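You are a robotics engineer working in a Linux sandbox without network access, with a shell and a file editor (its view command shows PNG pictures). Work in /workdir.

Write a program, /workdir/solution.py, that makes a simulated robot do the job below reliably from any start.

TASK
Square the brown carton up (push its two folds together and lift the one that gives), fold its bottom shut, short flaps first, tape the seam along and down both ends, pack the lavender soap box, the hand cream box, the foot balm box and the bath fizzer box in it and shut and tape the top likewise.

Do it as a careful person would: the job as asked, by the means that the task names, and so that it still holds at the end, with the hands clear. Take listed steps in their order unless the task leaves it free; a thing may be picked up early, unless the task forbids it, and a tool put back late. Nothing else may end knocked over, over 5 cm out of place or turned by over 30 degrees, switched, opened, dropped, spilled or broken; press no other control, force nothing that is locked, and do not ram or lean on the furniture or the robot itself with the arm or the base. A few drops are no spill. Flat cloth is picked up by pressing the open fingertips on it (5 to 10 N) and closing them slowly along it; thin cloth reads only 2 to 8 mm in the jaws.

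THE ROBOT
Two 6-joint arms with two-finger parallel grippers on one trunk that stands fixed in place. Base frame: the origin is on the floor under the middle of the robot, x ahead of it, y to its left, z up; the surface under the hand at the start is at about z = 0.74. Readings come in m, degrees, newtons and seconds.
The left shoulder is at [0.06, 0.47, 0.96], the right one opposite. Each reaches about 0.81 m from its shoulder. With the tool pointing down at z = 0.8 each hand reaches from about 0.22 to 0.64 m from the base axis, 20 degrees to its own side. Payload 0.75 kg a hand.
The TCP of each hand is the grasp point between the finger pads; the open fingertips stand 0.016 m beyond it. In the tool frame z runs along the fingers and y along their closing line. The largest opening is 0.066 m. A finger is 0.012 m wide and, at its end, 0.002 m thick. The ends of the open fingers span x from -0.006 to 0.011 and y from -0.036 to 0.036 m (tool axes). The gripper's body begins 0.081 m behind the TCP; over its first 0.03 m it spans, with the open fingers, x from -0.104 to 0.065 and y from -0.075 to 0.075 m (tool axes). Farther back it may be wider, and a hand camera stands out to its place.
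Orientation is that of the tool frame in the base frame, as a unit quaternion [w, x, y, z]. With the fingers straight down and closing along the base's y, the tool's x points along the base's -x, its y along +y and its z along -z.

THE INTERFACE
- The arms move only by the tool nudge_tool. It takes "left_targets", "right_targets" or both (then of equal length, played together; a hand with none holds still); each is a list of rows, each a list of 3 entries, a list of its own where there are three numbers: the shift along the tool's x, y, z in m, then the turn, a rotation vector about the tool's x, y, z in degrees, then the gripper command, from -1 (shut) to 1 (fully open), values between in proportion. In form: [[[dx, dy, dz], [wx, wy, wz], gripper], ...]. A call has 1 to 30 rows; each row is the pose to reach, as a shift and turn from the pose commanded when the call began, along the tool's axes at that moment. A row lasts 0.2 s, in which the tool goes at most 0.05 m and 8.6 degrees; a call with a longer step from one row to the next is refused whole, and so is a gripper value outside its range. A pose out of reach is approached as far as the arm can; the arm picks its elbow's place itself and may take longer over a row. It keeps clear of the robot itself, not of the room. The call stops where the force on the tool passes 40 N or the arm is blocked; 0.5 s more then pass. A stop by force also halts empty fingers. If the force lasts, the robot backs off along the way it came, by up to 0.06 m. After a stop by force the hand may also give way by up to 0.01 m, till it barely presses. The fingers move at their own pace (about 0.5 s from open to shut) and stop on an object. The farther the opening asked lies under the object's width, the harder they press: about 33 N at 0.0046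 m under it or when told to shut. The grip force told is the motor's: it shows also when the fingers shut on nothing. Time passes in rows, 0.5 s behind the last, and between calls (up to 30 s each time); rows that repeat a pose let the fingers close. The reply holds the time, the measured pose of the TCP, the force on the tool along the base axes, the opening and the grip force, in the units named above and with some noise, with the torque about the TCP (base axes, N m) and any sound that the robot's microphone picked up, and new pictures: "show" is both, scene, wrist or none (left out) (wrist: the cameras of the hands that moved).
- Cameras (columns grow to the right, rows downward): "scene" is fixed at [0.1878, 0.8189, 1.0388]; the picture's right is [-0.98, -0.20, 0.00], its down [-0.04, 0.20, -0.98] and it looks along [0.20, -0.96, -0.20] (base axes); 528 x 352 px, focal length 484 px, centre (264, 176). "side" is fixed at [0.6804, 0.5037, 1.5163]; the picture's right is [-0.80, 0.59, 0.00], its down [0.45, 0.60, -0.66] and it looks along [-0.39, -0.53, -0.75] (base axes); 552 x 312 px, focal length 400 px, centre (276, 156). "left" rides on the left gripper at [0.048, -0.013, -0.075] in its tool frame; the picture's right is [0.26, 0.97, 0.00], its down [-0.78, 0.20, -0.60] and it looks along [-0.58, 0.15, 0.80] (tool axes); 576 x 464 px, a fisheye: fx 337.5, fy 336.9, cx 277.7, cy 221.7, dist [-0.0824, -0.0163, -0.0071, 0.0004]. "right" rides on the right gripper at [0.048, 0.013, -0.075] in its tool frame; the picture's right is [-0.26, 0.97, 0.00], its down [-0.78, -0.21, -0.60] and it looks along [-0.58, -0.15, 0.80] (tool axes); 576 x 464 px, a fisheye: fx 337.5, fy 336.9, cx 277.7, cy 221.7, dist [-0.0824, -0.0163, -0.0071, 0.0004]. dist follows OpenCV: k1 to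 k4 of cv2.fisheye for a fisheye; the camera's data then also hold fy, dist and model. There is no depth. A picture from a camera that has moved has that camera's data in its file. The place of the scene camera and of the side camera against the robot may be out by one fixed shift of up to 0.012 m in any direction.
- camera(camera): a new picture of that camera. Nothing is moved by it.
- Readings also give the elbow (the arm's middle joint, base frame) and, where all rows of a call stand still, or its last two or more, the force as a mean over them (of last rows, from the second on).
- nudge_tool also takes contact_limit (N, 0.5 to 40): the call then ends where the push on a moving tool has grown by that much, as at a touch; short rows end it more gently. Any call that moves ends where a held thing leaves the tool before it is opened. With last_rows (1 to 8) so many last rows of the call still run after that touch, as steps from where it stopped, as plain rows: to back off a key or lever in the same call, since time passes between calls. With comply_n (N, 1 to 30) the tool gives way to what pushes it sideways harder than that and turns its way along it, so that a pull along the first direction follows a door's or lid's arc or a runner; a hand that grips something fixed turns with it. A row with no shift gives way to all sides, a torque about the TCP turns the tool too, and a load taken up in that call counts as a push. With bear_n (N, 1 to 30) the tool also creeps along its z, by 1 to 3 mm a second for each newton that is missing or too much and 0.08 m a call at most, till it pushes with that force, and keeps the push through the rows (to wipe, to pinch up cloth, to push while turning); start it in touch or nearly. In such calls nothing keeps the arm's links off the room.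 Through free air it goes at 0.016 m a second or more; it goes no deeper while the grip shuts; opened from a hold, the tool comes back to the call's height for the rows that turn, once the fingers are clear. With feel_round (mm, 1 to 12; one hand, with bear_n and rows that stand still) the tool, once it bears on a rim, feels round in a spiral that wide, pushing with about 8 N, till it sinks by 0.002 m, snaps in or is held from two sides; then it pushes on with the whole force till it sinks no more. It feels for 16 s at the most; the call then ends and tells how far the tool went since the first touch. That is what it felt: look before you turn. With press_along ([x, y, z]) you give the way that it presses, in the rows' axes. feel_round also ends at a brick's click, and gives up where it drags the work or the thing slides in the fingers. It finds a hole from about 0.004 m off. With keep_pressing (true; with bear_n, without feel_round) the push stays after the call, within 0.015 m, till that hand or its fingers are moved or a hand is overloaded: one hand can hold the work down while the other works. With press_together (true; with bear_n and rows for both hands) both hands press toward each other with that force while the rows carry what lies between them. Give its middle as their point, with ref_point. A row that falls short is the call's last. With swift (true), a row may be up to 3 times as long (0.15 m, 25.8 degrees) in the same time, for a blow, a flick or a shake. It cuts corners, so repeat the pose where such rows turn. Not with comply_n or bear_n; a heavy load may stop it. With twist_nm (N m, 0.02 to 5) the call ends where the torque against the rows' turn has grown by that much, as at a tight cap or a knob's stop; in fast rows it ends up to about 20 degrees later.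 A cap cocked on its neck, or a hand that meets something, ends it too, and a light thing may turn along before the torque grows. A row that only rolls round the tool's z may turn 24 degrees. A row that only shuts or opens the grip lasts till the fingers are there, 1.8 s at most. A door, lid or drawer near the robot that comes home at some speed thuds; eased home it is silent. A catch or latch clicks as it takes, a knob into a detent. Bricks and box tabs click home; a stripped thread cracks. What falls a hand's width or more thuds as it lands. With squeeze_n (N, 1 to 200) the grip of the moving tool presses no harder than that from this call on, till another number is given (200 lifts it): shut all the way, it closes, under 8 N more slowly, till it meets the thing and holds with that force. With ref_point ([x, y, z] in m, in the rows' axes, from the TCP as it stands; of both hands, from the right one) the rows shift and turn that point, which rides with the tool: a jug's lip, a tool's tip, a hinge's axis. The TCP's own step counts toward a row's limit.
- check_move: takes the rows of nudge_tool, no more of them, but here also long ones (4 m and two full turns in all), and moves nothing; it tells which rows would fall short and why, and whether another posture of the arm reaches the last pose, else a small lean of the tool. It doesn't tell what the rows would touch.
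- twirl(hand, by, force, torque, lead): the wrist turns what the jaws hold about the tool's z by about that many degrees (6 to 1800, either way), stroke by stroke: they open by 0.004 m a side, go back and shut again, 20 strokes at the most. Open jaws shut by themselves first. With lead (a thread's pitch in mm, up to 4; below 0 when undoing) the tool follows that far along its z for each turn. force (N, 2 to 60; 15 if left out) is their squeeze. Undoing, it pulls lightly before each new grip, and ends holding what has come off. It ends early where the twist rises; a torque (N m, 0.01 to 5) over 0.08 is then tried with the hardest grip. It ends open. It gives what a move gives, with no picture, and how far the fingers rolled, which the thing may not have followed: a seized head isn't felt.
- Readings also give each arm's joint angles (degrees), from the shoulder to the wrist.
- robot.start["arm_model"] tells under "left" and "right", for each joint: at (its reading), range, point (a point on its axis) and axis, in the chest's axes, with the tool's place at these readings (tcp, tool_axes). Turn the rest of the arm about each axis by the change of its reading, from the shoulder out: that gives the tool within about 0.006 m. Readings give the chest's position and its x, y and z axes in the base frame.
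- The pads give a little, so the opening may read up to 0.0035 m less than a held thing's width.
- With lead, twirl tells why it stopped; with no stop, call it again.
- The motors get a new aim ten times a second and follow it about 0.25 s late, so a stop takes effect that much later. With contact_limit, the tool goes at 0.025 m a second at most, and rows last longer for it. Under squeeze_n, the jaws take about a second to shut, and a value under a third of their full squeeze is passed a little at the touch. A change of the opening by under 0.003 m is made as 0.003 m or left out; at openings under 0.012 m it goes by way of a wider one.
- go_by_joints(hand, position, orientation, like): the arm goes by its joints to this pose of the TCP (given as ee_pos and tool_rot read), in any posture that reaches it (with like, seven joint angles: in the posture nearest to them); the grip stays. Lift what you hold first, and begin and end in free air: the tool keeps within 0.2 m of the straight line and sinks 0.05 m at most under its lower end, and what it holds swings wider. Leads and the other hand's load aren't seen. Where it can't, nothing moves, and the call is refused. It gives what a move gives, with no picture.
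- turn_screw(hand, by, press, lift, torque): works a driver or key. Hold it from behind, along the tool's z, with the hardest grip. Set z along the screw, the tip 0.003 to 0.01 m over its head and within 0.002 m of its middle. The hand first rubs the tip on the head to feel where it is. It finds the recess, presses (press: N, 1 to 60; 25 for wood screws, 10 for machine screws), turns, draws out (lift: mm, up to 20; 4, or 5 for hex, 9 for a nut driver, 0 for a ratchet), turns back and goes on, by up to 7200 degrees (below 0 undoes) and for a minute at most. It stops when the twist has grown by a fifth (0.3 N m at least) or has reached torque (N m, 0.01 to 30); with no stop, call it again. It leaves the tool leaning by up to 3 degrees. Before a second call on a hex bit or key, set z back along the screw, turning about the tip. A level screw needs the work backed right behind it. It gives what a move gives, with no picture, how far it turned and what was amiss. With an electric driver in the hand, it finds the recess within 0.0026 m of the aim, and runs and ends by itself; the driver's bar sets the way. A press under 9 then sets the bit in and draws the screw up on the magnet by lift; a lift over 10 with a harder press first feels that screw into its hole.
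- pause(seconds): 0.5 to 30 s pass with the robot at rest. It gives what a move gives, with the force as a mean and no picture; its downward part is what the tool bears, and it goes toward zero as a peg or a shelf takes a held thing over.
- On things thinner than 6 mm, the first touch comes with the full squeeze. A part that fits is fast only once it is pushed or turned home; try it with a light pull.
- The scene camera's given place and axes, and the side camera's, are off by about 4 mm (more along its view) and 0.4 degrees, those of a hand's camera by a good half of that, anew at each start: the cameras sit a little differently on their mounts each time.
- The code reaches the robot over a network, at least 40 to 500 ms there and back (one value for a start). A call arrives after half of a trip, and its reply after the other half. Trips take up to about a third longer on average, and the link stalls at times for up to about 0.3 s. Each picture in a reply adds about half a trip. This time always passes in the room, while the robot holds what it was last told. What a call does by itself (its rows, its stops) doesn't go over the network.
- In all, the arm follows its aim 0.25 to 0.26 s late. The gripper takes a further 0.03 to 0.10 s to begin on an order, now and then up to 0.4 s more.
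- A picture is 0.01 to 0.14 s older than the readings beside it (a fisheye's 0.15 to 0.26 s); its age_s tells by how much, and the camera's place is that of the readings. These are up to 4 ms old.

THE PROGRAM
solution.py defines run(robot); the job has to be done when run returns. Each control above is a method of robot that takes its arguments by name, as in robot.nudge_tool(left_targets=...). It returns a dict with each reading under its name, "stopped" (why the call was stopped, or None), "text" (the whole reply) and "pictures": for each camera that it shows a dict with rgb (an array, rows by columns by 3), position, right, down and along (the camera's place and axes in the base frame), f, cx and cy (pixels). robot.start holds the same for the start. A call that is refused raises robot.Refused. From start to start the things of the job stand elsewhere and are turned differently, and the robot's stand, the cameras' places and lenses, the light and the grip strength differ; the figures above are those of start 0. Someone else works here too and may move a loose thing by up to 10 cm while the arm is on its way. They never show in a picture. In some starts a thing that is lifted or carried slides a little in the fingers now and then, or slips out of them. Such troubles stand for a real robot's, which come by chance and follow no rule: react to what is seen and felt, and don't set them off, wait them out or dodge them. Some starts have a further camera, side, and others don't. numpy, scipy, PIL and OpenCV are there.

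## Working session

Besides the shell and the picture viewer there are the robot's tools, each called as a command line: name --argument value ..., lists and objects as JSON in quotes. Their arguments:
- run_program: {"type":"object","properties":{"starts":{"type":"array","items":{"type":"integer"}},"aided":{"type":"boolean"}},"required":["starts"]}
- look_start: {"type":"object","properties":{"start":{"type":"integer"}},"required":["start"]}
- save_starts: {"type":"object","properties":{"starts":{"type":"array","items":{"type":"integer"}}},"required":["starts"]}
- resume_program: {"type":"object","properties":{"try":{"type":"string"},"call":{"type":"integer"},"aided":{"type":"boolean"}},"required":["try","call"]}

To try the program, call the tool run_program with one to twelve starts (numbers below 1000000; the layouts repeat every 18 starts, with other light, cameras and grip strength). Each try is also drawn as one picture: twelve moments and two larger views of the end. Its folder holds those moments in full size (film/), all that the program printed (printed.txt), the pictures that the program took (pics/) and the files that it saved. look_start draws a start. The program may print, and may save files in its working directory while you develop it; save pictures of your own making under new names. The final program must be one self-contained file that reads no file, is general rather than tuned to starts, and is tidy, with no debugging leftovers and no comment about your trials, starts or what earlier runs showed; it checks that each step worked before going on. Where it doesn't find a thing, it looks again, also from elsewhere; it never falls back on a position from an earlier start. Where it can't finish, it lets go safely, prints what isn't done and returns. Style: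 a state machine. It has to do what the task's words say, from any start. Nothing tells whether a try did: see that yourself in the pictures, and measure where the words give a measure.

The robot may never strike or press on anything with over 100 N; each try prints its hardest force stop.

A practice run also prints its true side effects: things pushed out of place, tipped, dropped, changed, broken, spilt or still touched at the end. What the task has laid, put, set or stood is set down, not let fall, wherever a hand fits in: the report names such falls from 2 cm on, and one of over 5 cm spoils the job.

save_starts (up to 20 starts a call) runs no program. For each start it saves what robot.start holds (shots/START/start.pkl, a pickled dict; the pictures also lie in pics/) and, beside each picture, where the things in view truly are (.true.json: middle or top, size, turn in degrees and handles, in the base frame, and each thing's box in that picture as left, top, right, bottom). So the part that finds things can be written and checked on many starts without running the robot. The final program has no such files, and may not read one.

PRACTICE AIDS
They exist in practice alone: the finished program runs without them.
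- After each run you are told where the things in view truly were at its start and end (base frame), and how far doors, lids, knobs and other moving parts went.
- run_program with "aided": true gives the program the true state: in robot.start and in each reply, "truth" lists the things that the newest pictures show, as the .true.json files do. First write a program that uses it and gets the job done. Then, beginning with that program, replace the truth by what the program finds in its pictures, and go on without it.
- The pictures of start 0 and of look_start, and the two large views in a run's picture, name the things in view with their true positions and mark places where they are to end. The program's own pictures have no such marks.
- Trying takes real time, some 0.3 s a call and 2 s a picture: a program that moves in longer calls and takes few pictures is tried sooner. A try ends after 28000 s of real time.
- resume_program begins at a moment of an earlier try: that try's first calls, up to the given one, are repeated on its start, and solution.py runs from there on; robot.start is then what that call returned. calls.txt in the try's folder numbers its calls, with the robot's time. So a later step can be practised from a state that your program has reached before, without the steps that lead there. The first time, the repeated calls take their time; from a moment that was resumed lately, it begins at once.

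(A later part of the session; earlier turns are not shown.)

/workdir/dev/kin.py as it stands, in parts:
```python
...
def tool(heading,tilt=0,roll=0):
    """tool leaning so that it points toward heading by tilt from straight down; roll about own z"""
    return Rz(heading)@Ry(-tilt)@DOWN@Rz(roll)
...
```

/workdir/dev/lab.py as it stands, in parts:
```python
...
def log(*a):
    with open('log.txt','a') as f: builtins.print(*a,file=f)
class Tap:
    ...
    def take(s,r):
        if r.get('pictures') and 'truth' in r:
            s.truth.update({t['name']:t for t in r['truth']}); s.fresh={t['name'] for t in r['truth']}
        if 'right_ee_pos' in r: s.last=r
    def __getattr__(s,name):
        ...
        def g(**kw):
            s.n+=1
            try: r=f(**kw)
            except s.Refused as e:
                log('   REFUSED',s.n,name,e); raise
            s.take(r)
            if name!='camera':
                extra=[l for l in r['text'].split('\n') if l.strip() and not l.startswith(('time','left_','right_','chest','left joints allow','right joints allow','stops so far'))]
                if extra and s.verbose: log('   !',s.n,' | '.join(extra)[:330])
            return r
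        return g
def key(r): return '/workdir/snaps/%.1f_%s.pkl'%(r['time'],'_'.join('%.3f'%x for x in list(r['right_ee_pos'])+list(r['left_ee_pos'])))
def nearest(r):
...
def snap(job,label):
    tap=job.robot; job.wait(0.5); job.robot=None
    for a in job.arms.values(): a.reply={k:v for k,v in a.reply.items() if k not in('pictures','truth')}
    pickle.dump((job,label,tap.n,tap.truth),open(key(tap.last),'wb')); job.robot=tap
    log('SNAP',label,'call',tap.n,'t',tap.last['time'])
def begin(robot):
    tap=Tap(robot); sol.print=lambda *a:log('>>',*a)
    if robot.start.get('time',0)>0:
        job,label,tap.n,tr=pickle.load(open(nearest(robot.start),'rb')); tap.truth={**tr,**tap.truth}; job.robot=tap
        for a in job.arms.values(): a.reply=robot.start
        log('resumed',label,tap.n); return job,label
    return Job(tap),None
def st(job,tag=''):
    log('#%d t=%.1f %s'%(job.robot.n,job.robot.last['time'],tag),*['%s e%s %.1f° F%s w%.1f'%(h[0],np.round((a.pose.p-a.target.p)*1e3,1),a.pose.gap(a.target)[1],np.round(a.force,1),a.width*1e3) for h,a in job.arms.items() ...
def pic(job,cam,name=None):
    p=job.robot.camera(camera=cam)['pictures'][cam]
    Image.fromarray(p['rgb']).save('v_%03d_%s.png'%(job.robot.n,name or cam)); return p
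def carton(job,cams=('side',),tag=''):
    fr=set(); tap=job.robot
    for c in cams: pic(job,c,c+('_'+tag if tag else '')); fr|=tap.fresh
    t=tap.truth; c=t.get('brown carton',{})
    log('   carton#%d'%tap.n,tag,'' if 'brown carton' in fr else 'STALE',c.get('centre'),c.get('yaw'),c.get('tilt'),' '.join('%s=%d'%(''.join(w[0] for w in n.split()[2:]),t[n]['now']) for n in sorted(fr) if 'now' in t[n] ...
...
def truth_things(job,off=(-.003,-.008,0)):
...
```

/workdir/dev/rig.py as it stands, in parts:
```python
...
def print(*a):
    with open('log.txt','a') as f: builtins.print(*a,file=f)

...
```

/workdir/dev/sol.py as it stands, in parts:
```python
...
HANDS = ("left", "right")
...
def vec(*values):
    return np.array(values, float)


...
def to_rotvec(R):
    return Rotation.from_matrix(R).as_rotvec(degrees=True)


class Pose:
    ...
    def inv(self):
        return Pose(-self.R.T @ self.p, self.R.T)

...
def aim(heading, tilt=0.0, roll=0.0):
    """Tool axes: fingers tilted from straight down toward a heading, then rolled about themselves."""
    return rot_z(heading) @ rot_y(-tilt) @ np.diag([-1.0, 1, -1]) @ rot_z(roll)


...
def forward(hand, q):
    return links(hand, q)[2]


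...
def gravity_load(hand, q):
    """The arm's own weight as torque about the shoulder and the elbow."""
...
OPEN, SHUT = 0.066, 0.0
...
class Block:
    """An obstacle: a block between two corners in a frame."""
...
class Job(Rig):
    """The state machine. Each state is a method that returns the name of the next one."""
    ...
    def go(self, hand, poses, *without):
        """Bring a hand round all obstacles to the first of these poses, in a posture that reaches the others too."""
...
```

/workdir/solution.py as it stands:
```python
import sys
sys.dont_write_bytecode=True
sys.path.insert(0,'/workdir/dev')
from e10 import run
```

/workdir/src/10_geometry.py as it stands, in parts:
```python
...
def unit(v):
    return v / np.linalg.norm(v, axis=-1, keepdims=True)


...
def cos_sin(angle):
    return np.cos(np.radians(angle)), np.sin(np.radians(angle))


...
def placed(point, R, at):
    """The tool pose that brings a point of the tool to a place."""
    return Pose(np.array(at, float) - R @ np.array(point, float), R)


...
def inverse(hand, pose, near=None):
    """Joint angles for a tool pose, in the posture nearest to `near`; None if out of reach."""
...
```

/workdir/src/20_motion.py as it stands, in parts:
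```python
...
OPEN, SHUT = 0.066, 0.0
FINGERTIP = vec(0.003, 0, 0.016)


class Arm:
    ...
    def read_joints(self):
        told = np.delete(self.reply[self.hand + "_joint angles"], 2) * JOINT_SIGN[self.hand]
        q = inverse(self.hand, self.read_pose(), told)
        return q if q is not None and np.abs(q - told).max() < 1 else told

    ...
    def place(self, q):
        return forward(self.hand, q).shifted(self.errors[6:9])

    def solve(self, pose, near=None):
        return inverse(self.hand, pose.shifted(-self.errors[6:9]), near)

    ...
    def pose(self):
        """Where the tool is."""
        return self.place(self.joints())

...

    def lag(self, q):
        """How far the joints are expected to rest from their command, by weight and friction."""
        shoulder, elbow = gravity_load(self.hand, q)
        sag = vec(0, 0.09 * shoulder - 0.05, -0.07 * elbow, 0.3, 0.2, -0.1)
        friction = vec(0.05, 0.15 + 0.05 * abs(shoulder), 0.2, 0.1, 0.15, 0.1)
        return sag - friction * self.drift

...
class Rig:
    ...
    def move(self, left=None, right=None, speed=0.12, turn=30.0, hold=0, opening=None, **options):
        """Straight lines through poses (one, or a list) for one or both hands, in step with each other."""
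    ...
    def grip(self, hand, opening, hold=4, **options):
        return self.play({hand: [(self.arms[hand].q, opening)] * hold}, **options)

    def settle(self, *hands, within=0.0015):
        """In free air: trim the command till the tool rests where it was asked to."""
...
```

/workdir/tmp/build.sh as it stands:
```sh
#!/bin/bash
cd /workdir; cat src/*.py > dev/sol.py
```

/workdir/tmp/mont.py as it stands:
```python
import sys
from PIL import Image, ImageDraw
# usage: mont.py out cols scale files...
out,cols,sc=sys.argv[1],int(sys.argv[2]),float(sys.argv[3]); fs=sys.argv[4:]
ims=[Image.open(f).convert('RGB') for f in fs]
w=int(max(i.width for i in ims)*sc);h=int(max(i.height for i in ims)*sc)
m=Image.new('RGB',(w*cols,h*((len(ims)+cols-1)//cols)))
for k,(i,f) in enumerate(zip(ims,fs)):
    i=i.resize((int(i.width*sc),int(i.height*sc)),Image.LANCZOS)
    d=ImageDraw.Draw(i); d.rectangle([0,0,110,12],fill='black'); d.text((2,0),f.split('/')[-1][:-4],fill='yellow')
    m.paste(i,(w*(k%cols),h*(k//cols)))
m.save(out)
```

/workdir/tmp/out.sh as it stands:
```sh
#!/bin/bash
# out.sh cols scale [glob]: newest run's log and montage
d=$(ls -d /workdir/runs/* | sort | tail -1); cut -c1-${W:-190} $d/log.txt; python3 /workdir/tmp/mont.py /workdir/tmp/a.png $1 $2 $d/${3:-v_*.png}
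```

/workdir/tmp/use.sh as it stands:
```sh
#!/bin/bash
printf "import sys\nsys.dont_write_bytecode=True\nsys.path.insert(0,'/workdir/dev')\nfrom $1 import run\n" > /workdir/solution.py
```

View /workdir/tmp/a.png

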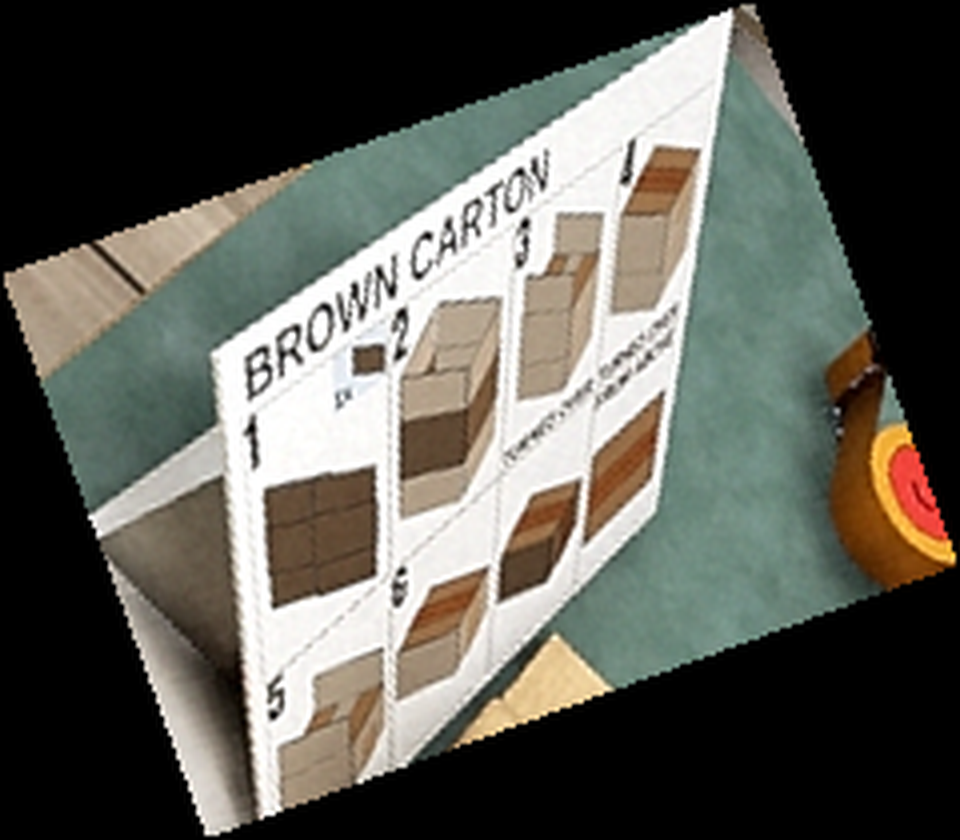

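```bash
cd /workdir && cut -c1-170 runs/018_start1/log.txt | head -30; echo; cut -c1-170 runs/009_start1/log.txt | head -40; cat dev/e4.py
```

```text
resumed square 51
#60 t=154.0 down l e[-0.1  1.   6.2] 0.6° F[-8.1  7.7 11.1] w0.0 r e[3.1 0.5 3.7] 0.5° F[-2.4 -1.   2.6] w27.9
    tips [-112.791   -0.327    0.242] [240.14    2.905  13.016]
#61 t=156.0 push l e[3.9 2.9 6.1] 1.0° F[-4.7  5.4  7.4] w0.0 r e[ 6.1 -6.5  2.7] 0.8° F[-4.5 -5.1  2.3] w28.6
    tips [-115.58     3.211    0.122] [211.279   7.794  12.345]
   carton#62 push  [0.453, -0.026, 0.742] -105.0 0 bbf=0 btf=0 bw=178 fbf=0 ftf=0 lbf=0 ltf=0 lw=2 rbf=0 rw=2
#63 t=158.2 push2 l e[12.5 10.8  6.4] 2.0° F[-3.7  7.  10.1] w0.0 r e[  7.  -16.8  -3.5] 1.8° F[-0.1 -8.3 -4.4] w29.5
    tips [-125.447    9.64     0.397] [201.018  11.399  17.077]
   carton#64 push2  [0.461, -0.018, 0.743] -105.0 1 bbf=0 btf=0 bw=178 fbf=0 ftf=0 lbf=0 ltf=0 lw=2 rbf=0 rw=2
#65 t=160.7 25 l e[14.2 11.9  6.1] 2.2° F[-1.9  6.1  8.2] w0.0 r e[ 6.6 -3.8 -0.7] 0.9° F[ 3.6  0.4 -4.3] w28.2
    tips [-126.903   10.958    0.188] [197.645   7.548  54.645]
   carton#66 25  [0.461, -0.016, 0.754] -106.0 7 bbf=0 btf=0 bw=178 fbf=0 ftf=0 lbf=0 ltf=0 lw=2 rbf=0 rw=2
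#67 t=165.0 65 l e[13.8 11.1  6.2] 2.2° F[-1.8  6.2  8.4] w0.0 r e[ 4.4 -5.6  4.5] 1.0° F[-0.6 -1.9 -0.3] w29.5
    tips [-126.063   10.894    0.256] [147.397   5.955 123.383]
   carton#68 65  [0.464, -0.01, 0.783] -106.0 24 bbf=0 btf=0 bw=178 fbf=0 ftf=0 lbf=0 ltf=0 lw=2 rbf=0 rw=2
#69 t=168.3 85 l e[14.2 11.6  5.9] 2.7° F[-1.7  6.6  8.3] w0.0 r e[ 23.5 -23.5  11.7] 3.5° F[ -6.3 -15.   10.8] w31.5
    tips [-126.574   11.038   -0.005] [111.542  29.832 141.811]
   carton#70 85  [0.471, -0.005, 0.794] -101.0 31 bbf=0 btf=0 bw=178 fbf=0 ftf=0 lbf=0 ltf=0 lw=2 rbf=0 rw=2
#71 t=173.7 alone l e[-1.2  0.1 -6.8] 0.9° F[ 1.5 -0.2 -2.2] w0.0 r e[12.1 -6.1 11.2] 2.7° F[-2.4 -3.   4.2] w30.8
    tips [-269.74    -1.331  243.27 ] [ 97.57   13.893 141.485]
   carton#72 alone  [0.462, 0.012, 0.795] -102.0 31 bbf=0 btf=0 bw=178 fbf=0 ftf=1 lbf=0 ltf=-1 lw=2 rbf=0 rw=2
#74 t=184.5 135 l e[-1.1  0.3 -2.8] 0.4° F[ 1.6 -1.1 -0.9] w0.0 r e[19.1 -3.3 23.2] 3.6° F[-2.4 -4.7  8.8] w36.5
    tips [-269.914   -1.136  247.259] [-13.424  20.091 111.562]
   carton#75 135  [0.5, 0.129, 0.783] -102.0 24 bbf=0 btf=0 bw=178 fbf=0 ftf=1 lbf=0 ltf=-1 lw=2 rbf=0 rw=2
   ! 76 stopped in row 18 (right hand): the held thing left the tool; the commanded pose is now the measured one
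   box#78 [ 0.435 -0.068  0.841] yaw -101.4 up [ 0.139 -0.99  -0.002] rms 34.0 bbf=0 btf=0 bw=178 fbf=0 ftf=1 lbf=0 ltf=-1 lw=2 rbf=0 rtf=0 rw=2
   box#81 [ 0.436 -0.067  0.846] yaw -104.8 up [ 0.056 -0.991 -0.118] rms 34.2 bbf=0 btf=0 bw=178 fbf=0 ftf=1 ltf=-1 lw=2 rbf=0 rtf=0 rw=2
SNAP turn call 82 t 198.8

resumed square 51
#57 t=147.3 above l e[ 0.2  0.2 -0.6] 0.2° F[ 0.5 -0.2  2.1] w66.0 r e[-0.9 -1.3 -1.7] 0.4° F[-1.1 -0.6  0.1] w66.0
    tips [-125.3    0.2   19.4] [271.5  -0.6  18.3]
#58 t=148.9 down 0.010 l e[-0.7 -0.2 -0.1] 0.3° F[-0.8 -0.1  2.1] w66.0 r e[0.1 0.5 2.6] 0.2° F[-2.9  0.   2.2] w66.0
    tips [-124.7   -0.6    9.9] [269.5  -0.1  12.6]
#59 t=150.4 down 0.005 l e[-1.9  0.4 -2.1] 0.2° F[-3.4  2.   2.4] w66.0 r e[ 1.  -0.2  4. ] 0.2° F[-2.5 -2.4  2. ] w66.0
    tips [-124.9   -2.     2.9] [269.8   0.9   9. ]
#60 t=151.8 down 0.000 l e[-1.6  0.5  0.4] 0.2° F[-7.4  7.3  6.9] w64.9 r e[ 1.1 -0.3  3.1] 0.4° F[-1.8 -1.3  2.7] w66.0
    tips [-125.2   -1.7    0.4] [269.9   1.1   3. ]
#61 t=152.9 down -0.003 l e[-1.2  0.4  3.2] 0.2° F[-8.1  7.   9.5] w64.7 r e[0.9 0.1 3.8] 0.5° F[-3.4 -1.6  3.6] w65.8
    tips [-125.1   -1.4    0.2] [269.6   0.8   0.8]
#62 t=154.9 at folds l e[ 8.5 11.   1.3] 1.3° F[-4.7  8.3  8. ] w65.3 r e[ 2.2 -0.2  3.9] 0.6° F[-3.3 -0.8  1.8] w66.0
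    tips [-120.8    5.3    0.3] [251.5   2.3   2.8]
#65 t=157.8 pushed l e[11.3 13.   1.2] 1.6° F[-5.   7.6  5.5] w65.8 r e[ 4.1 -3.9  2.3] 0.6° F[-2.7 -3.5  1.9] w66.0
    tips [-117.5    7.5    0.2] [242.5   5.1   2.2]
   carton#66   [0.449, -0.032, 0.742] -105.0 0 btf=0 bw=178 fbf=0 ftf=0 lbf=0 ltf=0 lw=2 rbf=0 rtf=0 rw=2
#67 t=159.8 th 10 l e[11.2 12.3  1.3] 1.5° F[-0.5  5.6  6. ] w66.0 r e[ 3.9 -3.2  1.1] 0.3° F[ 1.9 -1.1 -4.8] w66.0
    tips [-116.8    7.7    0.3] [241.9   4.7  19.4]
   carton#68   [0.45, -0.032, 0.746] -105.0 3 bbf=0 btf=0 bw=178 ftf=0 lbf=0 ltf=0 lw=2 rbf=0 rtf=0 rw=2
#69 t=161.6 th 20 l e[11.2 12.2  1.2] 1.5° F[-1.2  6.5  6.1] w66.0 r e[ 1.3 -8.3 -1.7] 0.3° F[-0.4 -1.6 -3.7] w66.0
    tips [-116.8    7.7    0.2] [241.2   3.4  34.2]
   carton#70   [0.45, -0.032, 0.751] -105.0 5 bbf=0 btf=0 bw=178 ftf=0 lbf=0 ltf=0 lw=2 rbf=0 rtf=0 rw=2
#71 t=163.9 th 35 l e[11.8 12.8  1.3] 1.5° F[-1.7  8.5  7.9] w66.0 r e[  5.2 -21.4  -4.9] 1.2° F[ -3.6 -11.6  -2. ] w66.0
    tips [-117.5    8.2    0.3] [236.3  10.8  63.5]
   carton#72   [0.451, -0.031, 0.759] -104.0 10 btf=0 bw=178 fbf=0 ftf=0 lbf=0 ltf=0 lw=2 rbf=0 rtf=0 rw=2
#73 t=166.3 th 50 l e[19.3 20.7  1.5] 2.3° F[-1.8 11.9 10.2] w66.0 r e[ 12.4 -32.6  -4. ] 2.1° F[ -4.3 -16.1   0.2] w66.0
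    tips [-127.1   13.4    0.5] [220.7  20.9  91.3]
   carton#74   [0.461, -0.022, 0.767] -104.0 15 btf=0 bw=177 fbf=0 ftf=0 lbf=0 ltf=0 lw=2 rbf=0 rtf=0 rw=2
#75 t=169.0 th 70 l e[23.7 24.8  2.1] 2.4° F[ 2.  11.4  8. ] w65.8 r e[  5.3 -11.6   2.3] 1.2° F[-6.6 -6.4  8.6] w66.0
    tips [-132.3   16.8    1.1] [159.8   8.5 121.9]
   carton#76   [0.461, -0.023, 0.742] -105.0 0 bbf=0 btf=0 bw=119 ftf=0 lbf=0 ltf=0 lw=61 rbf=0 rtf=0 rw=61
#77 t=171.7 th 90 l e[23.7 24.3  2.1] 2.5° F[1.9 8.  5.4] w66.0 r e[11.4 -9.2 12.6] 2.3° F[-3.4 -4.5  9. ] w66.0
    tips [-131.8   16.9    1.1] [107.5  13.8 140.5]
   carton#78   [0.461, -0.026, 0.742] -105.0 0 bbf=0 btf=0 bw=94 ftf=0 lbf=0 ltf=0 lw=85 rbf=0 rtf=0 rw=85
SNAP up call 79 t 173.5
#80 t=176.9  l e[4.1 3.9 1.4] 0.6° F[-1.5  3.5  4.1] w66.0 r e[ 4.2 -4.4  0.4] 0.7° F[ 5.2  2.2 -1.8] w66.0
    tips [-106.9    3.     0.4] [203.3   5.3 150.4]
   carton#81   [0.455, -0.047, 0.742] -104.0 0 bbf=0 btf=0 bw=144 fbf=0 ftf=0 lbf=0 ltf=0 lw=36 rbf=0 rw=36
#82 t=179.4  l e[-3.  -2.  -6.9] 0.6° F[ 5.5 -4.9 -4. ] w66.0 r e[ 3.6 -4.6  0.5] 0.7° F[ 4.3  2.6 -2. ] w66.0
    tips [-137.4   -2.5   13.1] [203.6   4.7 150.5]
from lab import *
def run(robot):
    s,label=begin(robot); F=s.flat; y=F.yaw
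    RL=aim(y,35); RR=aim(y+180,25)
    tip=vec(.010,0,.016)   # lowest corner
    L=lambda x,z:placed(tip,RL,F@vec(x,0,z)); Rr=lambda x,z:placed(tip,RR,F@vec(x,0,z))
    loc=lambda a:np.round(F.inv()@(a.pose@tip)*1e3,1)
    def S(tag): st(s,tag); log('    tips',loc(s.left),loc(s.right))
    s.move(left=L(-.125,.15),right=Rr(.27,.15),speed=.15)
    s.move(left=L(-.125,.02),right=Rr(.27,.02)); s.settle('left','right'); S('above')
    for z in (.01,.005,.0,-.003):
        s.move(left=L(-.125,z),right=Rr(.27,z),speed=.02,hold=1); S('down %.3f'%z)
    s.move(left=L(-.108,-.001),right=Rr(.252,-.001),speed=.02,hold=1); S('at folds')
    pic(s,'left'); pic(s,'right')
    s.move(left=L(-.102,-.001),right=Rr(.240,.0),speed=.02,hold=1); S('pushed')
    carton(s,('scene',))
    for th in (10,20,35,50,70,90):
        c,sn=cos_sin(th)
        s.move(right=Rr(.1+.14*c+.002,.14*sn-.012*min(1,th/20)),speed=.04); S('th %d'%th)
        carton(s,('scene',))
    snap(s,'up')
    s.move(right=Rr(.2,.15),speed=.04); S(''); carton(s,('scene',))
    s.move(left=L(-.14,.02),speed=.04); S(''); carton(s,('scene',))
    s.wait(10); carton(s,('scene',))
```

```bash
cd /workdir && python3 - <<'E'
import re
s=open('dev/lab.py').read()
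s=s.replace("""            s.take(r)
            if name!='camera':""","""            s.take(r)
            if name!='camera' and getattr(s,'job',None) and not r.get('stopped'):
                with open('rec.txt','a') as f_:
                    for h,a in s.job.arms.items():
                        old=a.reply; a.reply=r; qr=a.read_joints(); a.reply=old; qs=inverse(h,a.sent,qr)
                        if qs is not None: builtins.print(s.n,int(h=='right'),*np.round(np.r_[qs,qr,r[h+'_ft_force'],r[h+'_ft_torque']],3),file=f_)
            if name!='camera':""")
s=s.replace("log('resumed',label,tap.n); return job,label\n    return Job(tap),None","log('resumed',label,tap.n); tap.job=job; return job,label\n    tap.job=Job(tap); return tap.job,None")
open('dev/lab.py','w').write(s)
E
cat > dev/e11.py <<'E'
from lab import *
END=vec(.004,0,.016)
def run(robot):
    s,label=begin(robot); truth_things(s)
    F=s.flat; y=F.yaw; s.things['carton']=[Block(F,(-.1,-.121,0),(.24,.121,.013))]
    RL=aim(y,35,-90); RR=aim(y+180,33,90); GAP=.028
    low=lambda R,w:vec(.004,-np.sign(R[2,1])*(w/2+.002),.016)
    L=lambda x,z,y=0:placed(low(RL,0),RL,F@vec(x,y,z)); Rr=lambda x,z:placed(low(RR,GAP),RR,F@vec(x,0,z))
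    E=lambda x,z,y=0:placed(END,RR,F@vec(x,y,z))
    def S(tag,look=True):
        st(s,tag); log('    tips',F.inv()@(s.left.pose@low(RL,0))*1e3,F.inv()@(s.right.pose@END)*1e3)
        if look: carton(s,('scene',),tag)
    s.grip('left',SHUT,1); s.grip('right',GAP,1)
    s.go('left',L(-.112,.03)); s.go('right',Rr(.255,.03)); s.settle('left','right')
    s.move(left=L(-.112,-.006),right=Rr(.255,.0005),speed=.025); S('down',False)
    s.move(left=L(-.10,-.006),right=Rr(.225,.001),speed=.03); S('push',False)
    s.move(left=L(-.092,-.006,-.006),right=E(.215,.04),speed=.03); S('lift')
    for k in (1,2,3):
        s.move(left=L(-.092+.007*k,-.006,-.006-.005*k),right=E(.215-.01*k,.04,-.004*k),speed=.03,hold=1); S('more%d'%k)
        if s.robot.truth['brown carton left wall']['now']>8: break
    snap(s,'popped')
E
python3 dev/fake.py e11 135.8 && tmp/use.sh e11
```

```text
dry run ok, 21 s
```

resume_program --try "007_start1" --call 51 --aided true

```text
start 1: the program ran to its end; ended at 166 s after 19 calls; force stops 0; side effects: care carton is still touched; care carton right is still touched; care carton back is still touched; picture: runs/019_start1/film.png
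truly, at the start (base frame, m): brown carton middle [0.446, -0.038, 0.742], turned -105.0 degrees; lavender soap box middle [0.355, 0.338, 0.759], turned -62.0 degrees; brown carton inside top [0.403, -0.027, 0.813], turned -105.0 degrees; hand cream box middle [0.432, 0.373, 0.761], turned -62.0 degrees; foot balm box middle [0.416, 0.214, 0.758], turned -62.0 degrees; bath fizzer box middle [0.494, 0.247, 0.769], turned -62.0 degrees; brown carton left bottom flap middle [0.374, 0.012, 0.748], turned to 0.0 degrees (shut 90.0, open 0.0); brown carton front bottom flap middle [0.362, -0.016, 0.742], turned to 0.0 degrees (shut 90.0, open 0.0); brown carton left wall middle [0.454, -0.009, 0.748], turned to 2.0 degrees (shut 90.0, open 0.0); brown carton back bottom flap middle [0.327, -0.152, 0.751], turned to 0.0 degrees (shut 90.0, open 0.0); brown carton back wall middle [0.41, -0.174, 0.751], turned to 178.0 degrees (shut 90.0, open 0.0); brown carton right bottom flap middle [0.323, -0.182, 0.744], turned to -0.0 degrees (shut 90.0, open 0.0); brown carton left top flap middle [0.533, -0.03, 0.748], turned to 0.0 degrees (shut 90.0, open 0.0); brown carton front top flap middle [0.529, -0.06, 0.742], turned to 0.0 degrees (shut 90.0, open 0.0); brown carton right wall middle [0.402, -0.203, 0.744], turned to 2.0 degrees (shut 90.0, open 0.0); brown carton back top flap middle [0.494, -0.196, 0.751], turned to 0.0 degrees (shut 90.0, open 0.0)
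truly, at the end (base frame, m): brown carton middle [0.451, -0.031, 0.753], turned -105.0 degrees; lavender soap box middle [0.355, 0.338, 0.759], turned -62.0 degrees; brown carton inside top [0.409, -0.011, 0.825], turned -105.0 degrees; hand cream box middle [0.432, 0.373, 0.761], turned -62.0 degrees; foot balm box middle [0.416, 0.214, 0.758], turned -62.0 degrees; bath fizzer box middle [0.494, 0.247, 0.769], turned -62.0 degrees; brown carton right wall middle [0.408, -0.194, 0.776], turned to 2.0 degrees (shut 90.0, open 0.0); brown carton left wall middle [0.458, -0.001, 0.756], turned to 2.0 degrees (shut 90.0, open 0.0); brown carton back wall middle [0.416, -0.164, 0.779], turned to 178.0 degrees (shut 90.0, open 0.0); brown carton right top flap middle [0.488, -0.214, 0.776], turned to -0.0 degrees (shut 90.0, open 0.0); brown carton right bottom flap middle [0.328, -0.173, 0.776], turned to -0.0 degrees (shut 90.0, open 0.0); brown carton left top flap middle [0.538, -0.022, 0.756], turned to 0.0 degrees (shut 90.0, open 0.0); brown carton left bottom flap middle [0.378, 0.02, 0.756], turned to 0.0 degrees (shut 90.0, open 0.0); brown carton back top flap middle [0.5, -0.186, 0.779], turned to 0.0 degrees (shut 90.0, open 0.0); brown carton back bottom flap middle [0.332, -0.142, 0.779], turned to 0.0 degrees (shut 90.0, open 0.0); brown carton front top flap middle [0.534, -0.052, 0.753], turned to 0.0 degrees (shut 90.0, open 0.0)
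truly, parts that move: brown carton left bottom flap turns from 90 (shut) to 0 (open) degrees: 0 at the start, 0 to 0 on the way, 0 at the end; brown carton front bottom flap turns from 90 (shut) to 0 (open) degrees: 0 at the start, 0 to 0 on the way, 0 at the end; brown carton left wall turns from 90 (shut) to 0 (open) degrees: 2 at the start, 2 to 2 on the way, 2 at the end; brown carton back bottom flap turns from 90 (shut) to 0 (open) degrees: 0 at the start, 0 to 0 on the way, 0 at the end; brown carton back wall turns from 90 (shut) to 0 (open) degrees: 178 at the start, 178 to 178 on the way, 178 at the end; brown carton right bottom flap turns from 90 (shut) to 0 (open) degrees: -0 at the start, -0 to -0 on the way, -0 at the end; brown carton left top flap turns from 90 (shut) to 0 (open) degrees: 0 at the start, 0 to 0 on the way, 0 at the end; brown carton front top flap turns from 90 (shut) to 0 (open) degrees: 0 at the start, 0 to 0 on the way, 0 at the end
```

```bash
cd /workdir && tmp/out.sh 2 1
```

```text
resumed square 51
#60 t=154.0 down l e[1.3 0.7 6.1] 0.3° F[-8.6  6.9  8.4] w0.0 r e[1.5 0.9 3.8] 0.2° F[-2.8 -1.2  0.8] w27.9
    tips [-112.968    1.071    0.083] [240.348   1.171  13.083]
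#61 t=155.8 push l e[10.2  8.2  6.2] 0.9° F[-4.7  7.3  8.9] w0.0 r e[ 5.9 -6.8  2.5] 1.0° F[-3.5 -4.3  1.5] w28.8
    tips [-110.531    7.843    0.206] [216.541   7.66   12.147]
#62 t=157.9 lift l e[19.  12.4  6.2] 2.1° F[7.  0.3 2.8] w0.0 r e[ 5.2 -3.3 -0.8] 0.8° F[ 2.5 -0.2 -4.9] w28.4
    tips [-108.729    9.469    0.216] [216.84    6.106  39.174]
   carton#63 lift  [0.451, -0.033, 0.75] -105.0 5 bbf=0 btf=0 bw=178 fbf=0 ftf=0 lbf=0 ltf=0 lw=2 rbf=0 rw=2
#64 t=159.8 more1 l e[24.4 18.4  6.2] 2.9° F[8.8 1.4 2.5] w0.0 r e[  6.2 -13.3  -0.8] 1.4° F[-2.  -7.1 -1.2] w29.5
    tips [-109.027    8.285    0.139] [216.248   5.67   39.113]
   carton#65 more1  [0.45, -0.032, 0.75] -105.0 5 bbf=0 btf=0 bw=178 fbf=0 ftf=0 lbf=0 ltf=0 lw=2 rbf=0 rw=2
#66 t=161.9 more2 l e[30.3 24.4  6.2] 3.5° F[8.6 5.1 3.8] w0.0 r e[  9.3 -13.8   1.9] 1.7° F[-4.2 -9.6  2.2] w29.5
    tips [-109.368    7.489    0.163] [205.834   4.98   41.831]
   carton#67 more2  [0.45, -0.031, 0.754] -105.0 7 bbf=0 btf=0 bw=178 fbf=0 ftf=0 lbf=0 ltf=0 lw=2 rbf=0 rw=2
#68 t=163.8 more3 l e[37.1 30.2  6.1] 4.1° F[8.  7.8 5.2] w0.0 r e[ 12.7 -24.4   1.3] 2.8° F[ -8.5 -16.7   3.9] w29.7
    tips [-109.693    7.595    0.056] [205.233   7.251  41.095]
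   carton#69 more3  [0.45, -0.031, 0.753] -105.0 7 bbf=0 btf=0 bw=178 fbf=0 ftf=0 lbf=0 ltf=0 lw=2 rbf=0 rw=2
SNAP popped call 70 t 165.6
```

```bash
cd /workdir && cat > tmp/k1.py <<'E'
import sys,glob; sys.path.insert(0,'dev')
from sol import *
np.set_printoptions(precision=2,suppress=True,linewidth=170)
def jac(h,q):
    p=forward(h,q); J=[]
    for e in np.eye(6)*.01:
        o=forward(h,q+e); J.append(np.r_[o.p-p.p,np.radians(to_rotvec(o.R@p.R.T))]/np.radians(.01))
    return np.array(J).T
D=np.vstack([np.loadtxt(f) for f in sorted(glob.glob('runs/*/rec.txt'))])
rows=[]
for d in D:
    h=HANDS[int(d[1])]; qs,qr,w=d[2:8],d[8:14],d[14:20]
    tau=jac(h,qr).T@w; rows.append((int(d[1]),qr-qs,tau,gravity_load(h,qr)))
    if len(D)<60: print(int(d[0]),h[0],qr-qs,tau,np.array(gravity_load(h,qr)))
for hh in (0,1):
  for j in range(6):
    x=np.array([r[1][j] for r in rows if r[0]==hh]); y=np.array([r[2][j] for r in rows if r[0]==hh]); g=np.array([r[3] for r in rows if r[0]==hh])
    A=np.c_[x,np.ones(len(x))] if j not in (1,2) else np.c_[x,np.ones(len(x)),g[:,j-1]]
    c=np.linalg.lstsq(A,y,rcond=None)[0]; print(hh,j,np.round(c,3).tolist(),'rms %.3f'%np.std(A@c-y),'range',x.min().round(1),x.max().round(1))
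E
python3 tmp/k1.py
```

```text
52 l [-0.08  0.89 -0.58 -0.14  0.1   0.09] [-0.25  0.06 -0.74 -0.15 -0.61 -0.01] [2.64 3.67]
52 r [-0.7  -0.23  0.58  0.99 -0.48 -0.73] [ 0.    0.2   0.02  0.03 -0.13  0.01] [2.45 3.68]
53 l [-0.06  0.89 -0.58 -0.14  0.1   0.11] [-0.07  0.01 -0.65 -0.01 -0.55 -0.02] [2.64 3.67]
53 r [-0.67 -0.27  0.61  0.99 -0.45 -0.7 ] [-0.1  -0.    0.57 -0.11  0.15  0.01] [2.44 3.68]
54 l [-0.11 -0.34  0.54  0.2  -0.09 -0.12] [-1.14 -0.05  0.85 -0.04  0.91  0.04] [8.5  3.25]
54 r [-0.68 -0.25  0.53  0.99 -0.4  -0.7 ] [0.11 0.09 0.58 0.05 0.19 0.01] [2.44 3.68]
55 l [-0.11 -0.32  0.6   0.03 -0.26  0.06] [ 0.05 -0.57  0.47  0.15  0.64  0.04] [8.5  3.25]
55 r [ 0.16 -0.61 -0.04  0.72  0.8  -0.26] [-0.17 -0.52 -0.23 -0.03  0.16 -0.06] [5.28 2.08]
56 l [-0.2  -0.19  0.18  0.06  0.14 -0.27] [-0.72 -0.25  1.22  0.09  1.07 -0.02] [8.54 3.26]
56 r [ 0.32 -0.37  0.19  1.2   0.64 -0.57] [-0.01 -0.62 -0.14  0.01  0.22 -0.02] [5.3  2.04]
57 l [-0.1  -0.08 -0.16  0.06  0.42 -0.23] [-0.09  0.05  1.    0.24  0.76  0.04] [8.54 3.26]
57 r [ 0.35 -0.08  0.28  1.42  0.58 -0.9 ] [ 0.41 -0.29  0.66 -0.15  0.39 -0.02] [5.32 2.04]
58 l [-0.14 -0.01 -0.19  0.16  0.44 -0.45] [-0.38 -0.34  1.35  0.24  1.17  0.03] [8.54 3.26]
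58 r [ 0.38  0.18  0.3   1.57  0.54 -1.  ] [ 0.2   0.35  0.87 -0.17  0.08  0.03] [5.32 2.04]
59 l [-0.13  0.02 -0.25  0.18  0.48 -0.46] [-1.09 -0.29  0.92 -0.03  0.91 -0.01] [8.54 3.26]
59 r [ 0.41  0.44  0.25  1.34  0.54 -0.74] [ 0.32  0.79  0.15 -0.09 -0.17 -0.05] [5.33 2.04]
60 l [ 0.01 -0.7  -0.04  0.45  0.95 -0.91] [-0.57 -2.31  1.42 -0.    2.09 -0.03] [8.6  3.15]
60 r [ 0.37 -0.39  0.28  0.19  0.92  0.42] [ 0.25  0.27  1.15 -0.33  0.37 -0.07] [5.5  1.83]
61 l [ 1.08 -0.71 -0.1   0.46  0.71 -0.28] [ 1.07 -3.25  0.23  0.1   1.4   0.01] [8.67 3.19]
61 r [-0.76 -0.21  0.52  1.09  0.51 -0.86] [-0.72  0.27  1.65 -0.42  0.06 -0.01] [5.76 1.96]
62 l [ 1.93  0.8  -1.17  0.54  0.58 -0.56] [ 2.82 -2.59 -2.51 -0.06 -1.13 -0.03] [8.67 3.2 ]
62 r [-0.04  1.3  -0.21  1.49 -0.13 -0.88] [-0.73  1.52  0.09 -0.08 -0.9   0.04] [5.59 2.2 ]
64 l [ 2.67  0.61 -0.92  0.87  0.41 -0.72] [ 3.96 -2.62 -2.76  0.2  -1.48  0.03] [8.63 3.18]
64 r [-1.63  0.53  0.7   0.46  0.57 -0.9 ] [-1.92  1.24  2.04 -0.74 -0.5  -0.03] [5.59 2.2 ]
66 l [ 3.52  0.55 -0.82  0.94  0.47 -0.56] [ 5.5  -2.91 -2.41  0.44 -1.39 -0.03] [8.61 3.17]
66 r [-1.77 -0.25  0.68  0.79  0.33 -1.32] [-2.27  0.29  2.45 -0.8  -0.18 -0.06] [5.63 2.26]
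68 l [ 4.38  0.64 -1.07  1.28  0.69 -0.67] [ 6.34 -3.25 -2.11  0.7  -1.18  0.  ] [8.59 3.17]
68 r [-3.18 -0.51  1.14  0.18  0.11 -1.34] [-3.77  0.65  4.72 -1.43 -0.24 -0.09] [5.65 2.27]
70 l [ 4.4   0.6  -1.02  1.27  0.65 -0.75] [ 5.6  -2.45 -1.62  0.64 -1.02 -0.03] [8.59 3.17]
70 r [-3.16 -0.48  1.11  0.25  0.05 -1.53] [-3.49  0.38  4.62 -1.36 -0.07 -0.08] [5.65 2.27]
0 0 [1.499, -0.301] rms 0.398 range -0.2 4.4
0 1 [-1.007, 2.105, -0.425] rms 1.094 range -0.7 0.9
0 2 [2.318, -1.253, 0.538] rms 0.807 range -1.2 0.6
0 3 [0.422, -0.008] rms 0.148 range -0.1 1.3
0 4 [0.015, 0.099] rms 1.149 range -0.3 0.9
0 5 [0.033, 0.014] rms 0.027 range -0.9 0.1
1 0 [1.078, -0.03] rms 0.428 range -3.2 0.4
1 1 [0.87, 0.117, 0.053] rms 0.354 range -0.6 1.3
1 2 [4.046, 1.822, -0.996] rms 0.521 range -0.2 1.1
1 3 [0.736, -1.046] rms 0.333 range 0.2 1.6
1 4 [0.215, -0.097] rms 0.314 range -0.5 0.9
1 5 [0.003, -0.023] rms 0.038 range -1.5 0.4
```

```bash
cd /workdir && python3 - <<'E'
s=open('src/20_motion.py').read()
s=s.replace('''FINGERTIP = vec(0.003, 0, 0.016)
''','''FINGERTIP = vec(0.004, 0, 0.016)
JOINT_STIFFNESS = vec(1.3, 2.5, 2.8, 0.6, 0.9, 0.5)  # N m a degree
''')
s=s.replace('''    def lag(self, q):''','''    def pushing(self, pose, force, point=FINGERTIP):
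        """The pose to ask for so that the soft joints, held at `pose`, push with this force at a point of the tool."""
        q = self.solve(pose, self.q)
        if q is None:
            return pose
        slopes = np.array([self.place(q + e) @ point - pose @ point for e in 0.01 * np.eye(6)]) / np.radians(0.01)
        return self.place(q + slopes @ force / JOINT_STIFFNESS)

    def lag(self, q):''')
open('src/20_motion.py','w').write(s)
E
tmp/build.sh
cat > dev/e11.py <<'E'
from lab import *
END=vec(.004,0,.016)
def run(robot):
    s,label=begin(robot); truth_things(s)
    F=s.flat; y=F.yaw; s.things['carton']=[Block(F,(-.1,-.121,0),(.24,.121,.013))]
    RL=aim(y,38,-90); RR=aim(y+180,38,90)
    lead=lambda R:vec(.004,np.sign(R[2,1])*.002,.016)
    L=lambda x,z,f=(0,0,0):s.left.pushing(placed(lead(RL),RL,F@vec(x,0,z)),F.R@vec(*f))
    Rr=lambda x,z,f=(0,0,0):s.right.pushing(placed(lead(RR),RR,F@vec(x,0,z)),F.R@vec(*f))
    tipR=lambda:F.inv()@(s.right.pose@lead(RR)); tipL=lambda:F.inv()@(s.left.pose@lead(RL))
    def S(tag,look=True):
        st(s,tag); log('    tips',tipL()*1e3,tipR()*1e3,'span %.1f'%(1e3*np.linalg.norm(tipR()-tipL())))
        if look: carton(s,('scene',),tag)
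    s.grip('left',SHUT,1); s.grip('right',SHUT,1)
    s.go('left',L(-.108,.03)); s.go('right',Rr(.255,.03)); s.settle('left','right')
    s.move(left=L(-.108,.0025,(0,0,-4)),right=Rr(.255,.0025,(0,0,-4)),speed=.025); S('down',False)
    z0=tipR()[2]-.0025
    s.move(right=Rr(.25,z0+.0085)); s.settle('right',within=.001); S('level',False)
    s.move(left=L(-.1,.0025,(3,0,-4)),right=Rr(.239,z0+.0085,(-5,0,0)),speed=.02); S('touch'); pic(s,'right')
    a=tipL()[0]; b=tipR()[0]
    for f in (9,13,17,21):
        s.move(left=L(a,.0025,(f,0,-4)),right=Rr(b-.001,z0+.03,(-f,0,-.08*f)),speed=.03,hold=1); S('f%d'%f)
        if s.robot.truth['brown carton left wall']['now']>6: break
    else: return
    def arc(th,f):
        c,sn=cos_sin(th); B=vec(.2+.14*c,0,.14*sn); u=unit(B)
        return Rr(a+.2+.14*c,z0+.0035+.14*sn,-f*u)
    for th in (25,45,65,90):
        s.move(left=L(a,.0025,(f*.7,0,-4)),right=arc(th,f),speed=.04); S('th%d'%th)
    pic(s,'right')
    snap(s,'popped')
E
python3 dev/fake.py e11 135.8 && tmp/use.sh e11
```

```text
dry run ok, 25 s
```

resume_program --try "007_start1" --call 51 --aided true

```text
start 1: the program ran to its end; ended at 170 s after 23 calls; force stops 0; side effects: care carton is still touched; care carton left is still touched; picture: runs/020_start1/film.png
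truly, at the start (base frame, m): brown carton middle [0.446, -0.038, 0.742], turned -105.0 degrees; lavender soap box middle [0.355, 0.338, 0.759], turned -62.0 degrees; brown carton inside top [0.403, -0.027, 0.813], turned -105.0 degrees; hand cream box middle [0.432, 0.373, 0.761], turned -62.0 degrees; foot balm box middle [0.416, 0.214, 0.758], turned -62.0 degrees; bath fizzer box middle [0.494, 0.247, 0.769], turned -62.0 degrees; brown carton left bottom flap middle [0.374, 0.012, 0.748], turned to 0.0 degrees (shut 90.0, open 0.0); brown carton front bottom flap middle [0.362, -0.016, 0.742], turned to 0.0 degrees (shut 90.0, open 0.0); brown carton left wall middle [0.454, -0.009, 0.748], turned to 2.0 degrees (shut 90.0, open 0.0); brown carton back bottom flap middle [0.327, -0.152, 0.751], turned to 0.0 degrees (shut 90.0, open 0.0); brown carton back wall middle [0.41, -0.174, 0.751], turned to 178.0 degrees (shut 90.0, open 0.0); brown carton right bottom flap middle [0.323, -0.182, 0.744], turned to -0.0 degrees (shut 90.0, open 0.0); brown carton left top flap middle [0.533, -0.03, 0.748], turned to 0.0 degrees (shut 90.0, open 0.0); brown carton front top flap middle [0.529, -0.06, 0.742], turned to 0.0 degrees (shut 90.0, open 0.0); brown carton right wall middle [0.402, -0.203, 0.744], turned to 2.0 degrees (shut 90.0, open 0.0); brown carton back top flap middle [0.494, -0.196, 0.751], turned to 0.0 degrees (shut 90.0, open 0.0)
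truly, at the end (base frame, m): brown carton middle [0.421, -0.092, 0.744], turned -95.0 degrees; lavender soap box middle [0.355, 0.338, 0.759], turned -62.0 degrees; brown carton inside top [0.377, -0.089, 0.815], turned -95.0 degrees; hand cream box middle [0.432, 0.373, 0.761], turned -62.0 degrees; foot balm box middle [0.416, 0.214, 0.758], turned -62.0 degrees; bath fizzer box middle [0.494, 0.247, 0.769], turned -62.0 degrees; brown carton back wall middle [0.408, -0.232, 0.75], turned to 178.0 degrees (shut 90.0, open 0.0); brown carton right wall middle [0.406, -0.262, 0.743], turned to 2.0 degrees (shut 90.0, open 0.0); brown carton back bottom flap middle [0.322, -0.224, 0.75], turned to 0.0 degrees (shut 90.0, open 0.0); brown carton right bottom flap middle [0.324, -0.254, 0.743], turned to -0.0 degrees (shut 90.0, open 0.0); brown carton left wall middle [0.424, -0.062, 0.751], turned to 2.0 degrees (shut 90.0, open 0.0); brown carton left bottom flap middle [0.342, -0.055, 0.751], turned to 0.0 degrees (shut 90.0, open 0.0); brown carton back top flap middle [0.494, -0.24, 0.75], turned to 0.0 degrees (shut 90.0, open 0.0); brown carton left top flap middle [0.506, -0.07, 0.751], turned to 0.0 degrees (shut 90.0, open 0.0); brown carton front bottom flap middle [0.335, -0.084, 0.744], turned to 0.0 degrees (shut 90.0, open 0.0); brown carton front top flap middle [0.507, -0.1, 0.744], turned to 0.0 degrees (shut 90.0, open 0.0)
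truly, parts that move: brown carton left bottom flap turns from 90 (shut) to 0 (open) degrees: 0 at the start, 0 to 0 on the way, 0 at the end; brown carton front bottom flap turns from 90 (shut) to 0 (open) degrees: 0 at the start, 0 to 0 on the way, 0 at the end; brown carton left wall turns from 90 (shut) to 0 (open) degrees: 2 at the start, 2 to 2 on the way, 2 at the end; brown carton back bottom flap turns from 90 (shut) to 0 (open) degrees: 0 at the start, 0 to 0 on the way, 0 at the end; brown carton back wall turns from 90 (shut) to 0 (open) degrees: 178 at the start, 178 to 178 on the way, 178 at the end; brown carton right bottom flap turns from 90 (shut) to 0 (open) degrees: -0 at the start, -0 to -0 on the way, -0 at the end; brown carton left top flap turns from 90 (shut) to 0 (open) degrees: 0 at the start, 0 to 0 on the way, 0 at the end; brown carton front top flap turns from 90 (shut) to 0 (open) degrees: 0 at the start, 0 to 0 on the way, 0 at the end
```

```bash
cd /workdir && tmp/out.sh 3 0.8
```

```text
resumed square 51
#58 t=152.0 down l e[ 3.4 -2.  11.6] 1.2° F[-8.8  7.6 15.5] w0.0 r e[ 1.7 -0.1  5.4] 0.5° F[-11.5  -8.8  21.8] w0.0
    tips [-110.328   -1.594    2.265] [257.766  -1.431   2.636] span 368.1
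#63 t=157.8 level l e[ 3.2 -1.9 11.7] 1.3° F[-8.6  8.2 16.4] w0.0 r e[ 0.7 -0.7  0.7] 0.7° F[ 3.2  0.7 -3.7] w0.0
    tips [-110.325   -1.827    2.5  ] [250.378   1.03    9.416] span 360.8
#64 t=159.8 touch l e[14.1 14.1  9.4] 1.4° F[-11.8  16.   18.3] w0.0 r e[-1.2 -3.7  0.6] 0.8° F[-1.7 -0.7  0.8] w0.0
    tips [-109.185   -0.28     2.46 ] [233.928  -3.068  13.4  ] span 343.3
   carton#65 touch  [0.447, -0.035, 0.742] -105.0 0 bbf=0 btf=0 bw=178 fbf=0 ftf=0 lbf=0 ltf=0 lw=2 rbf=0 rw=2
#67 t=163.0 f9 l e[6.5 3.8 4.3] 1.1° F[ 3.  -2.1 -0.7] w0.0 r e[-3.3 -4.  -0.9] 1.0° F[-0.1  0.4 -4.9] w0.0
    tips [-83.599 -15.385   2.709] [222.616  -8.505  35.539] span 308.0
   carton#68 f9  [0.44, -0.053, 0.742] -103.0 0 bbf=0 btf=0 bw=178 fbf=0 ftf=0 lbf=0 ltf=0 lw=2 rbf=0 rw=2
#69 t=165.1 f13 l e[3.1 4.9 1.4] 0.4° F[ 0.   0.6 -1.3] w0.0 r e[-1.  -3.9  0.2] 0.9° F[-1.7 -0.3 -2.6] w0.0
    tips [-69.028 -26.753   3.226] [215.197  -9.304  39.577] span 287.1
   carton#70 f13  [0.434, -0.066, 0.742] -101.0 0 bbf=0 btf=0 bw=178 fbf=0 ftf=0 lbf=0 ltf=0 lw=2 rbf=0 rw=2
#71 t=167.2 f17 l e[2.7 3.5 0.8] 0.3° F[ 0.3 -0.9 -1.1] w0.0 r e[-1.8 -5.2 -0.9] 1.1° F[ 0.   0.  -2.5] w0.0
    tips [-52.78  -34.792   6.171] [210.092 -13.053  41.422] span 266.1
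   carton#72 f17  [0.428, -0.08, 0.743] -99.0 0 bbf=0 btf=0 bw=178 fbf=0 ftf=0 lbf=0 ltf=0 lw=2 rbf=0 rw=2
#73 t=169.4 f21 l e[ 1.7  3.1 -0.5] 0.5° F[-0.7  0.4 -1.6] w0.0 r e[-1.4 -4.1 -1. ] 0.8° F[-1.8 -0.6 -2. ] w0.0
    tips [-37.666 -44.126   8.506] [202.439 -16.313  44.288] span 244.3
   carton#74 f21  [0.421, -0.092, 0.744] -95.0 1 bbf=0 btf=0 bw=178 fbf=0 ftf=0 lbf=0 ltf=0 lw=2 rbf=0 rw=2
```

```bash
cd /workdir && sed -i 's#runs/\*/rec.txt#runs/020*/rec.txt#' tmp/k1.py && python3 tmp/k1.py | sed -n '9,30p'; grep -n -A14 "^59\|call 59" runs/020_start1/calls.txt | head -5; grep -i "force" runs/020_start1/printed.txt
```

```text
56 l [-0.2  -0.11 -0.18  0.48  0.53 -1.01] [-0.5  -0.53  0.56  0.05  0.73  0.02] [8.51 3.21]
56 r [ 0.53 -0.03  0.    1.39  0.93 -0.53] [ 0.56 -0.25  0.7  -0.09  0.67  0.05] [5.23 1.74]
57 l [-0.32 -0.09 -0.29  0.62  0.4  -1.07] [-0.83 -0.43  0.9  -0.05  1.07 -0.03] [8.51 3.21]
57 r [ 0.4   0.12  0.07  1.98  0.75 -1.18] [ 0.17 -0.5  -0.16  0.04  0.39 -0.  ] [5.24 1.75]
58 l [ 0.   -1.21 -0.07 -0.1   0.78 -0.45] [-0.35 -6.13 -0.35 -0.43  2.24 -0.02] [8.54 3.09]
58 r [ 0.25 -0.92  0.29  0.06  1.32  0.53] [-0.95 -5.23  2.04 -0.63  1.84 -0.01] [5.39 1.49]
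59 l [ 0.09 -1.14 -0.14 -0.35  1.06 -0.28] [-0.11 -5.2   0.14 -0.28  2.31 -0.03] [8.54 3.09]
59 r [ 0.73  1.13  0.11  1.81  0.69 -0.5 ] [-0.04  1.46  0.86 -0.22 -0.3   0.01] [5.44 1.57]
60 l [ 0.09 -1.12 -0.17 -0.34  1.08 -0.29] [-0.03 -6.49 -0.59 -0.45  2.21 -0.01] [8.54 3.09]
60 r [ 0.69  1.15 -0.18  1.1   0.7  -0.2 ] [-0.26  1.76  0.5  -0.21 -0.65 -0.06] [5.43 1.59]
61 l [ 0.09 -1.12 -0.17 -0.34  1.08 -0.29] [ 0.19 -6.57 -0.41 -0.4   2.34 -0.03] [8.54 3.09]
61 r [ 0.78  1.12 -0.57  0.63  0.61  0.03] [-0.24  0.71 -0.89  0.23 -0.51 -0.01] [5.44 1.6 ]
62 l [ 0.09 -1.12 -0.17 -0.34  1.08 -0.29] [ 0.21 -6.85 -0.9  -0.56  2.11 -0.02] [8.54 3.09]
62 r [ 0.68  1.06 -0.52  0.66  0.54 -0.15] [-0.35  0.27 -1.12  0.26 -0.47 -0.03] [5.41 1.58]
63 l [ 0.09 -1.12 -0.17 -0.34  1.08 -0.29] [-0.09 -6.55 -0.5  -0.44  2.32 -0.  ] [8.54 3.09]
63 r [ 0.57  0.93 -0.3   1.5   0.5  -0.47] [-0.27  0.71 -0.78  0.15 -0.5  -0.05] [5.4  1.57]
64 l [ 1.95 -1.27  0.39  0.39  1.09  0.04] [ 1.68 -6.04  1.41  0.44  3.33  0.07] [8.56 3.1 ]
64 r [ 0.17  0.42  0.1   0.74  0.5  -0.18] [ 0.1   0.05  0.63 -0.24 -0.02 -0.05] [5.47 1.65]
67 l [ 0.52  0.46 -0.15  0.14 -0.16 -0.09] [ 0.48 -0.46 -1.12 -0.15 -0.78  0.01] [8.54 3.09]
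67 r [ 0.26  0.77  0.34  0.92  0.33 -0.02] [ 0.08  1.86  0.98 -0.26 -0.61  0.02] [5.38 1.88]
69 l [ 0.35  0.61  0.09  0.83  0.18 -0.66] [ 0.25  0.75  0.43  0.23 -0.09  0.03] [8.54 3.08]
69 r [ 0.21  0.73  0.11  0.88  0.3  -0.15] [ 0.14  1.22  1.18 -0.3  -0.32  0.01] [5.42 1.92]
59:59 153.0 s nudge_tool
60-60 154.2 s nudge_tool
61-61 155.3 s nudge_tool
62-62 156.6 s nudge_tool
63-63 157.8 s nudge_tool
```

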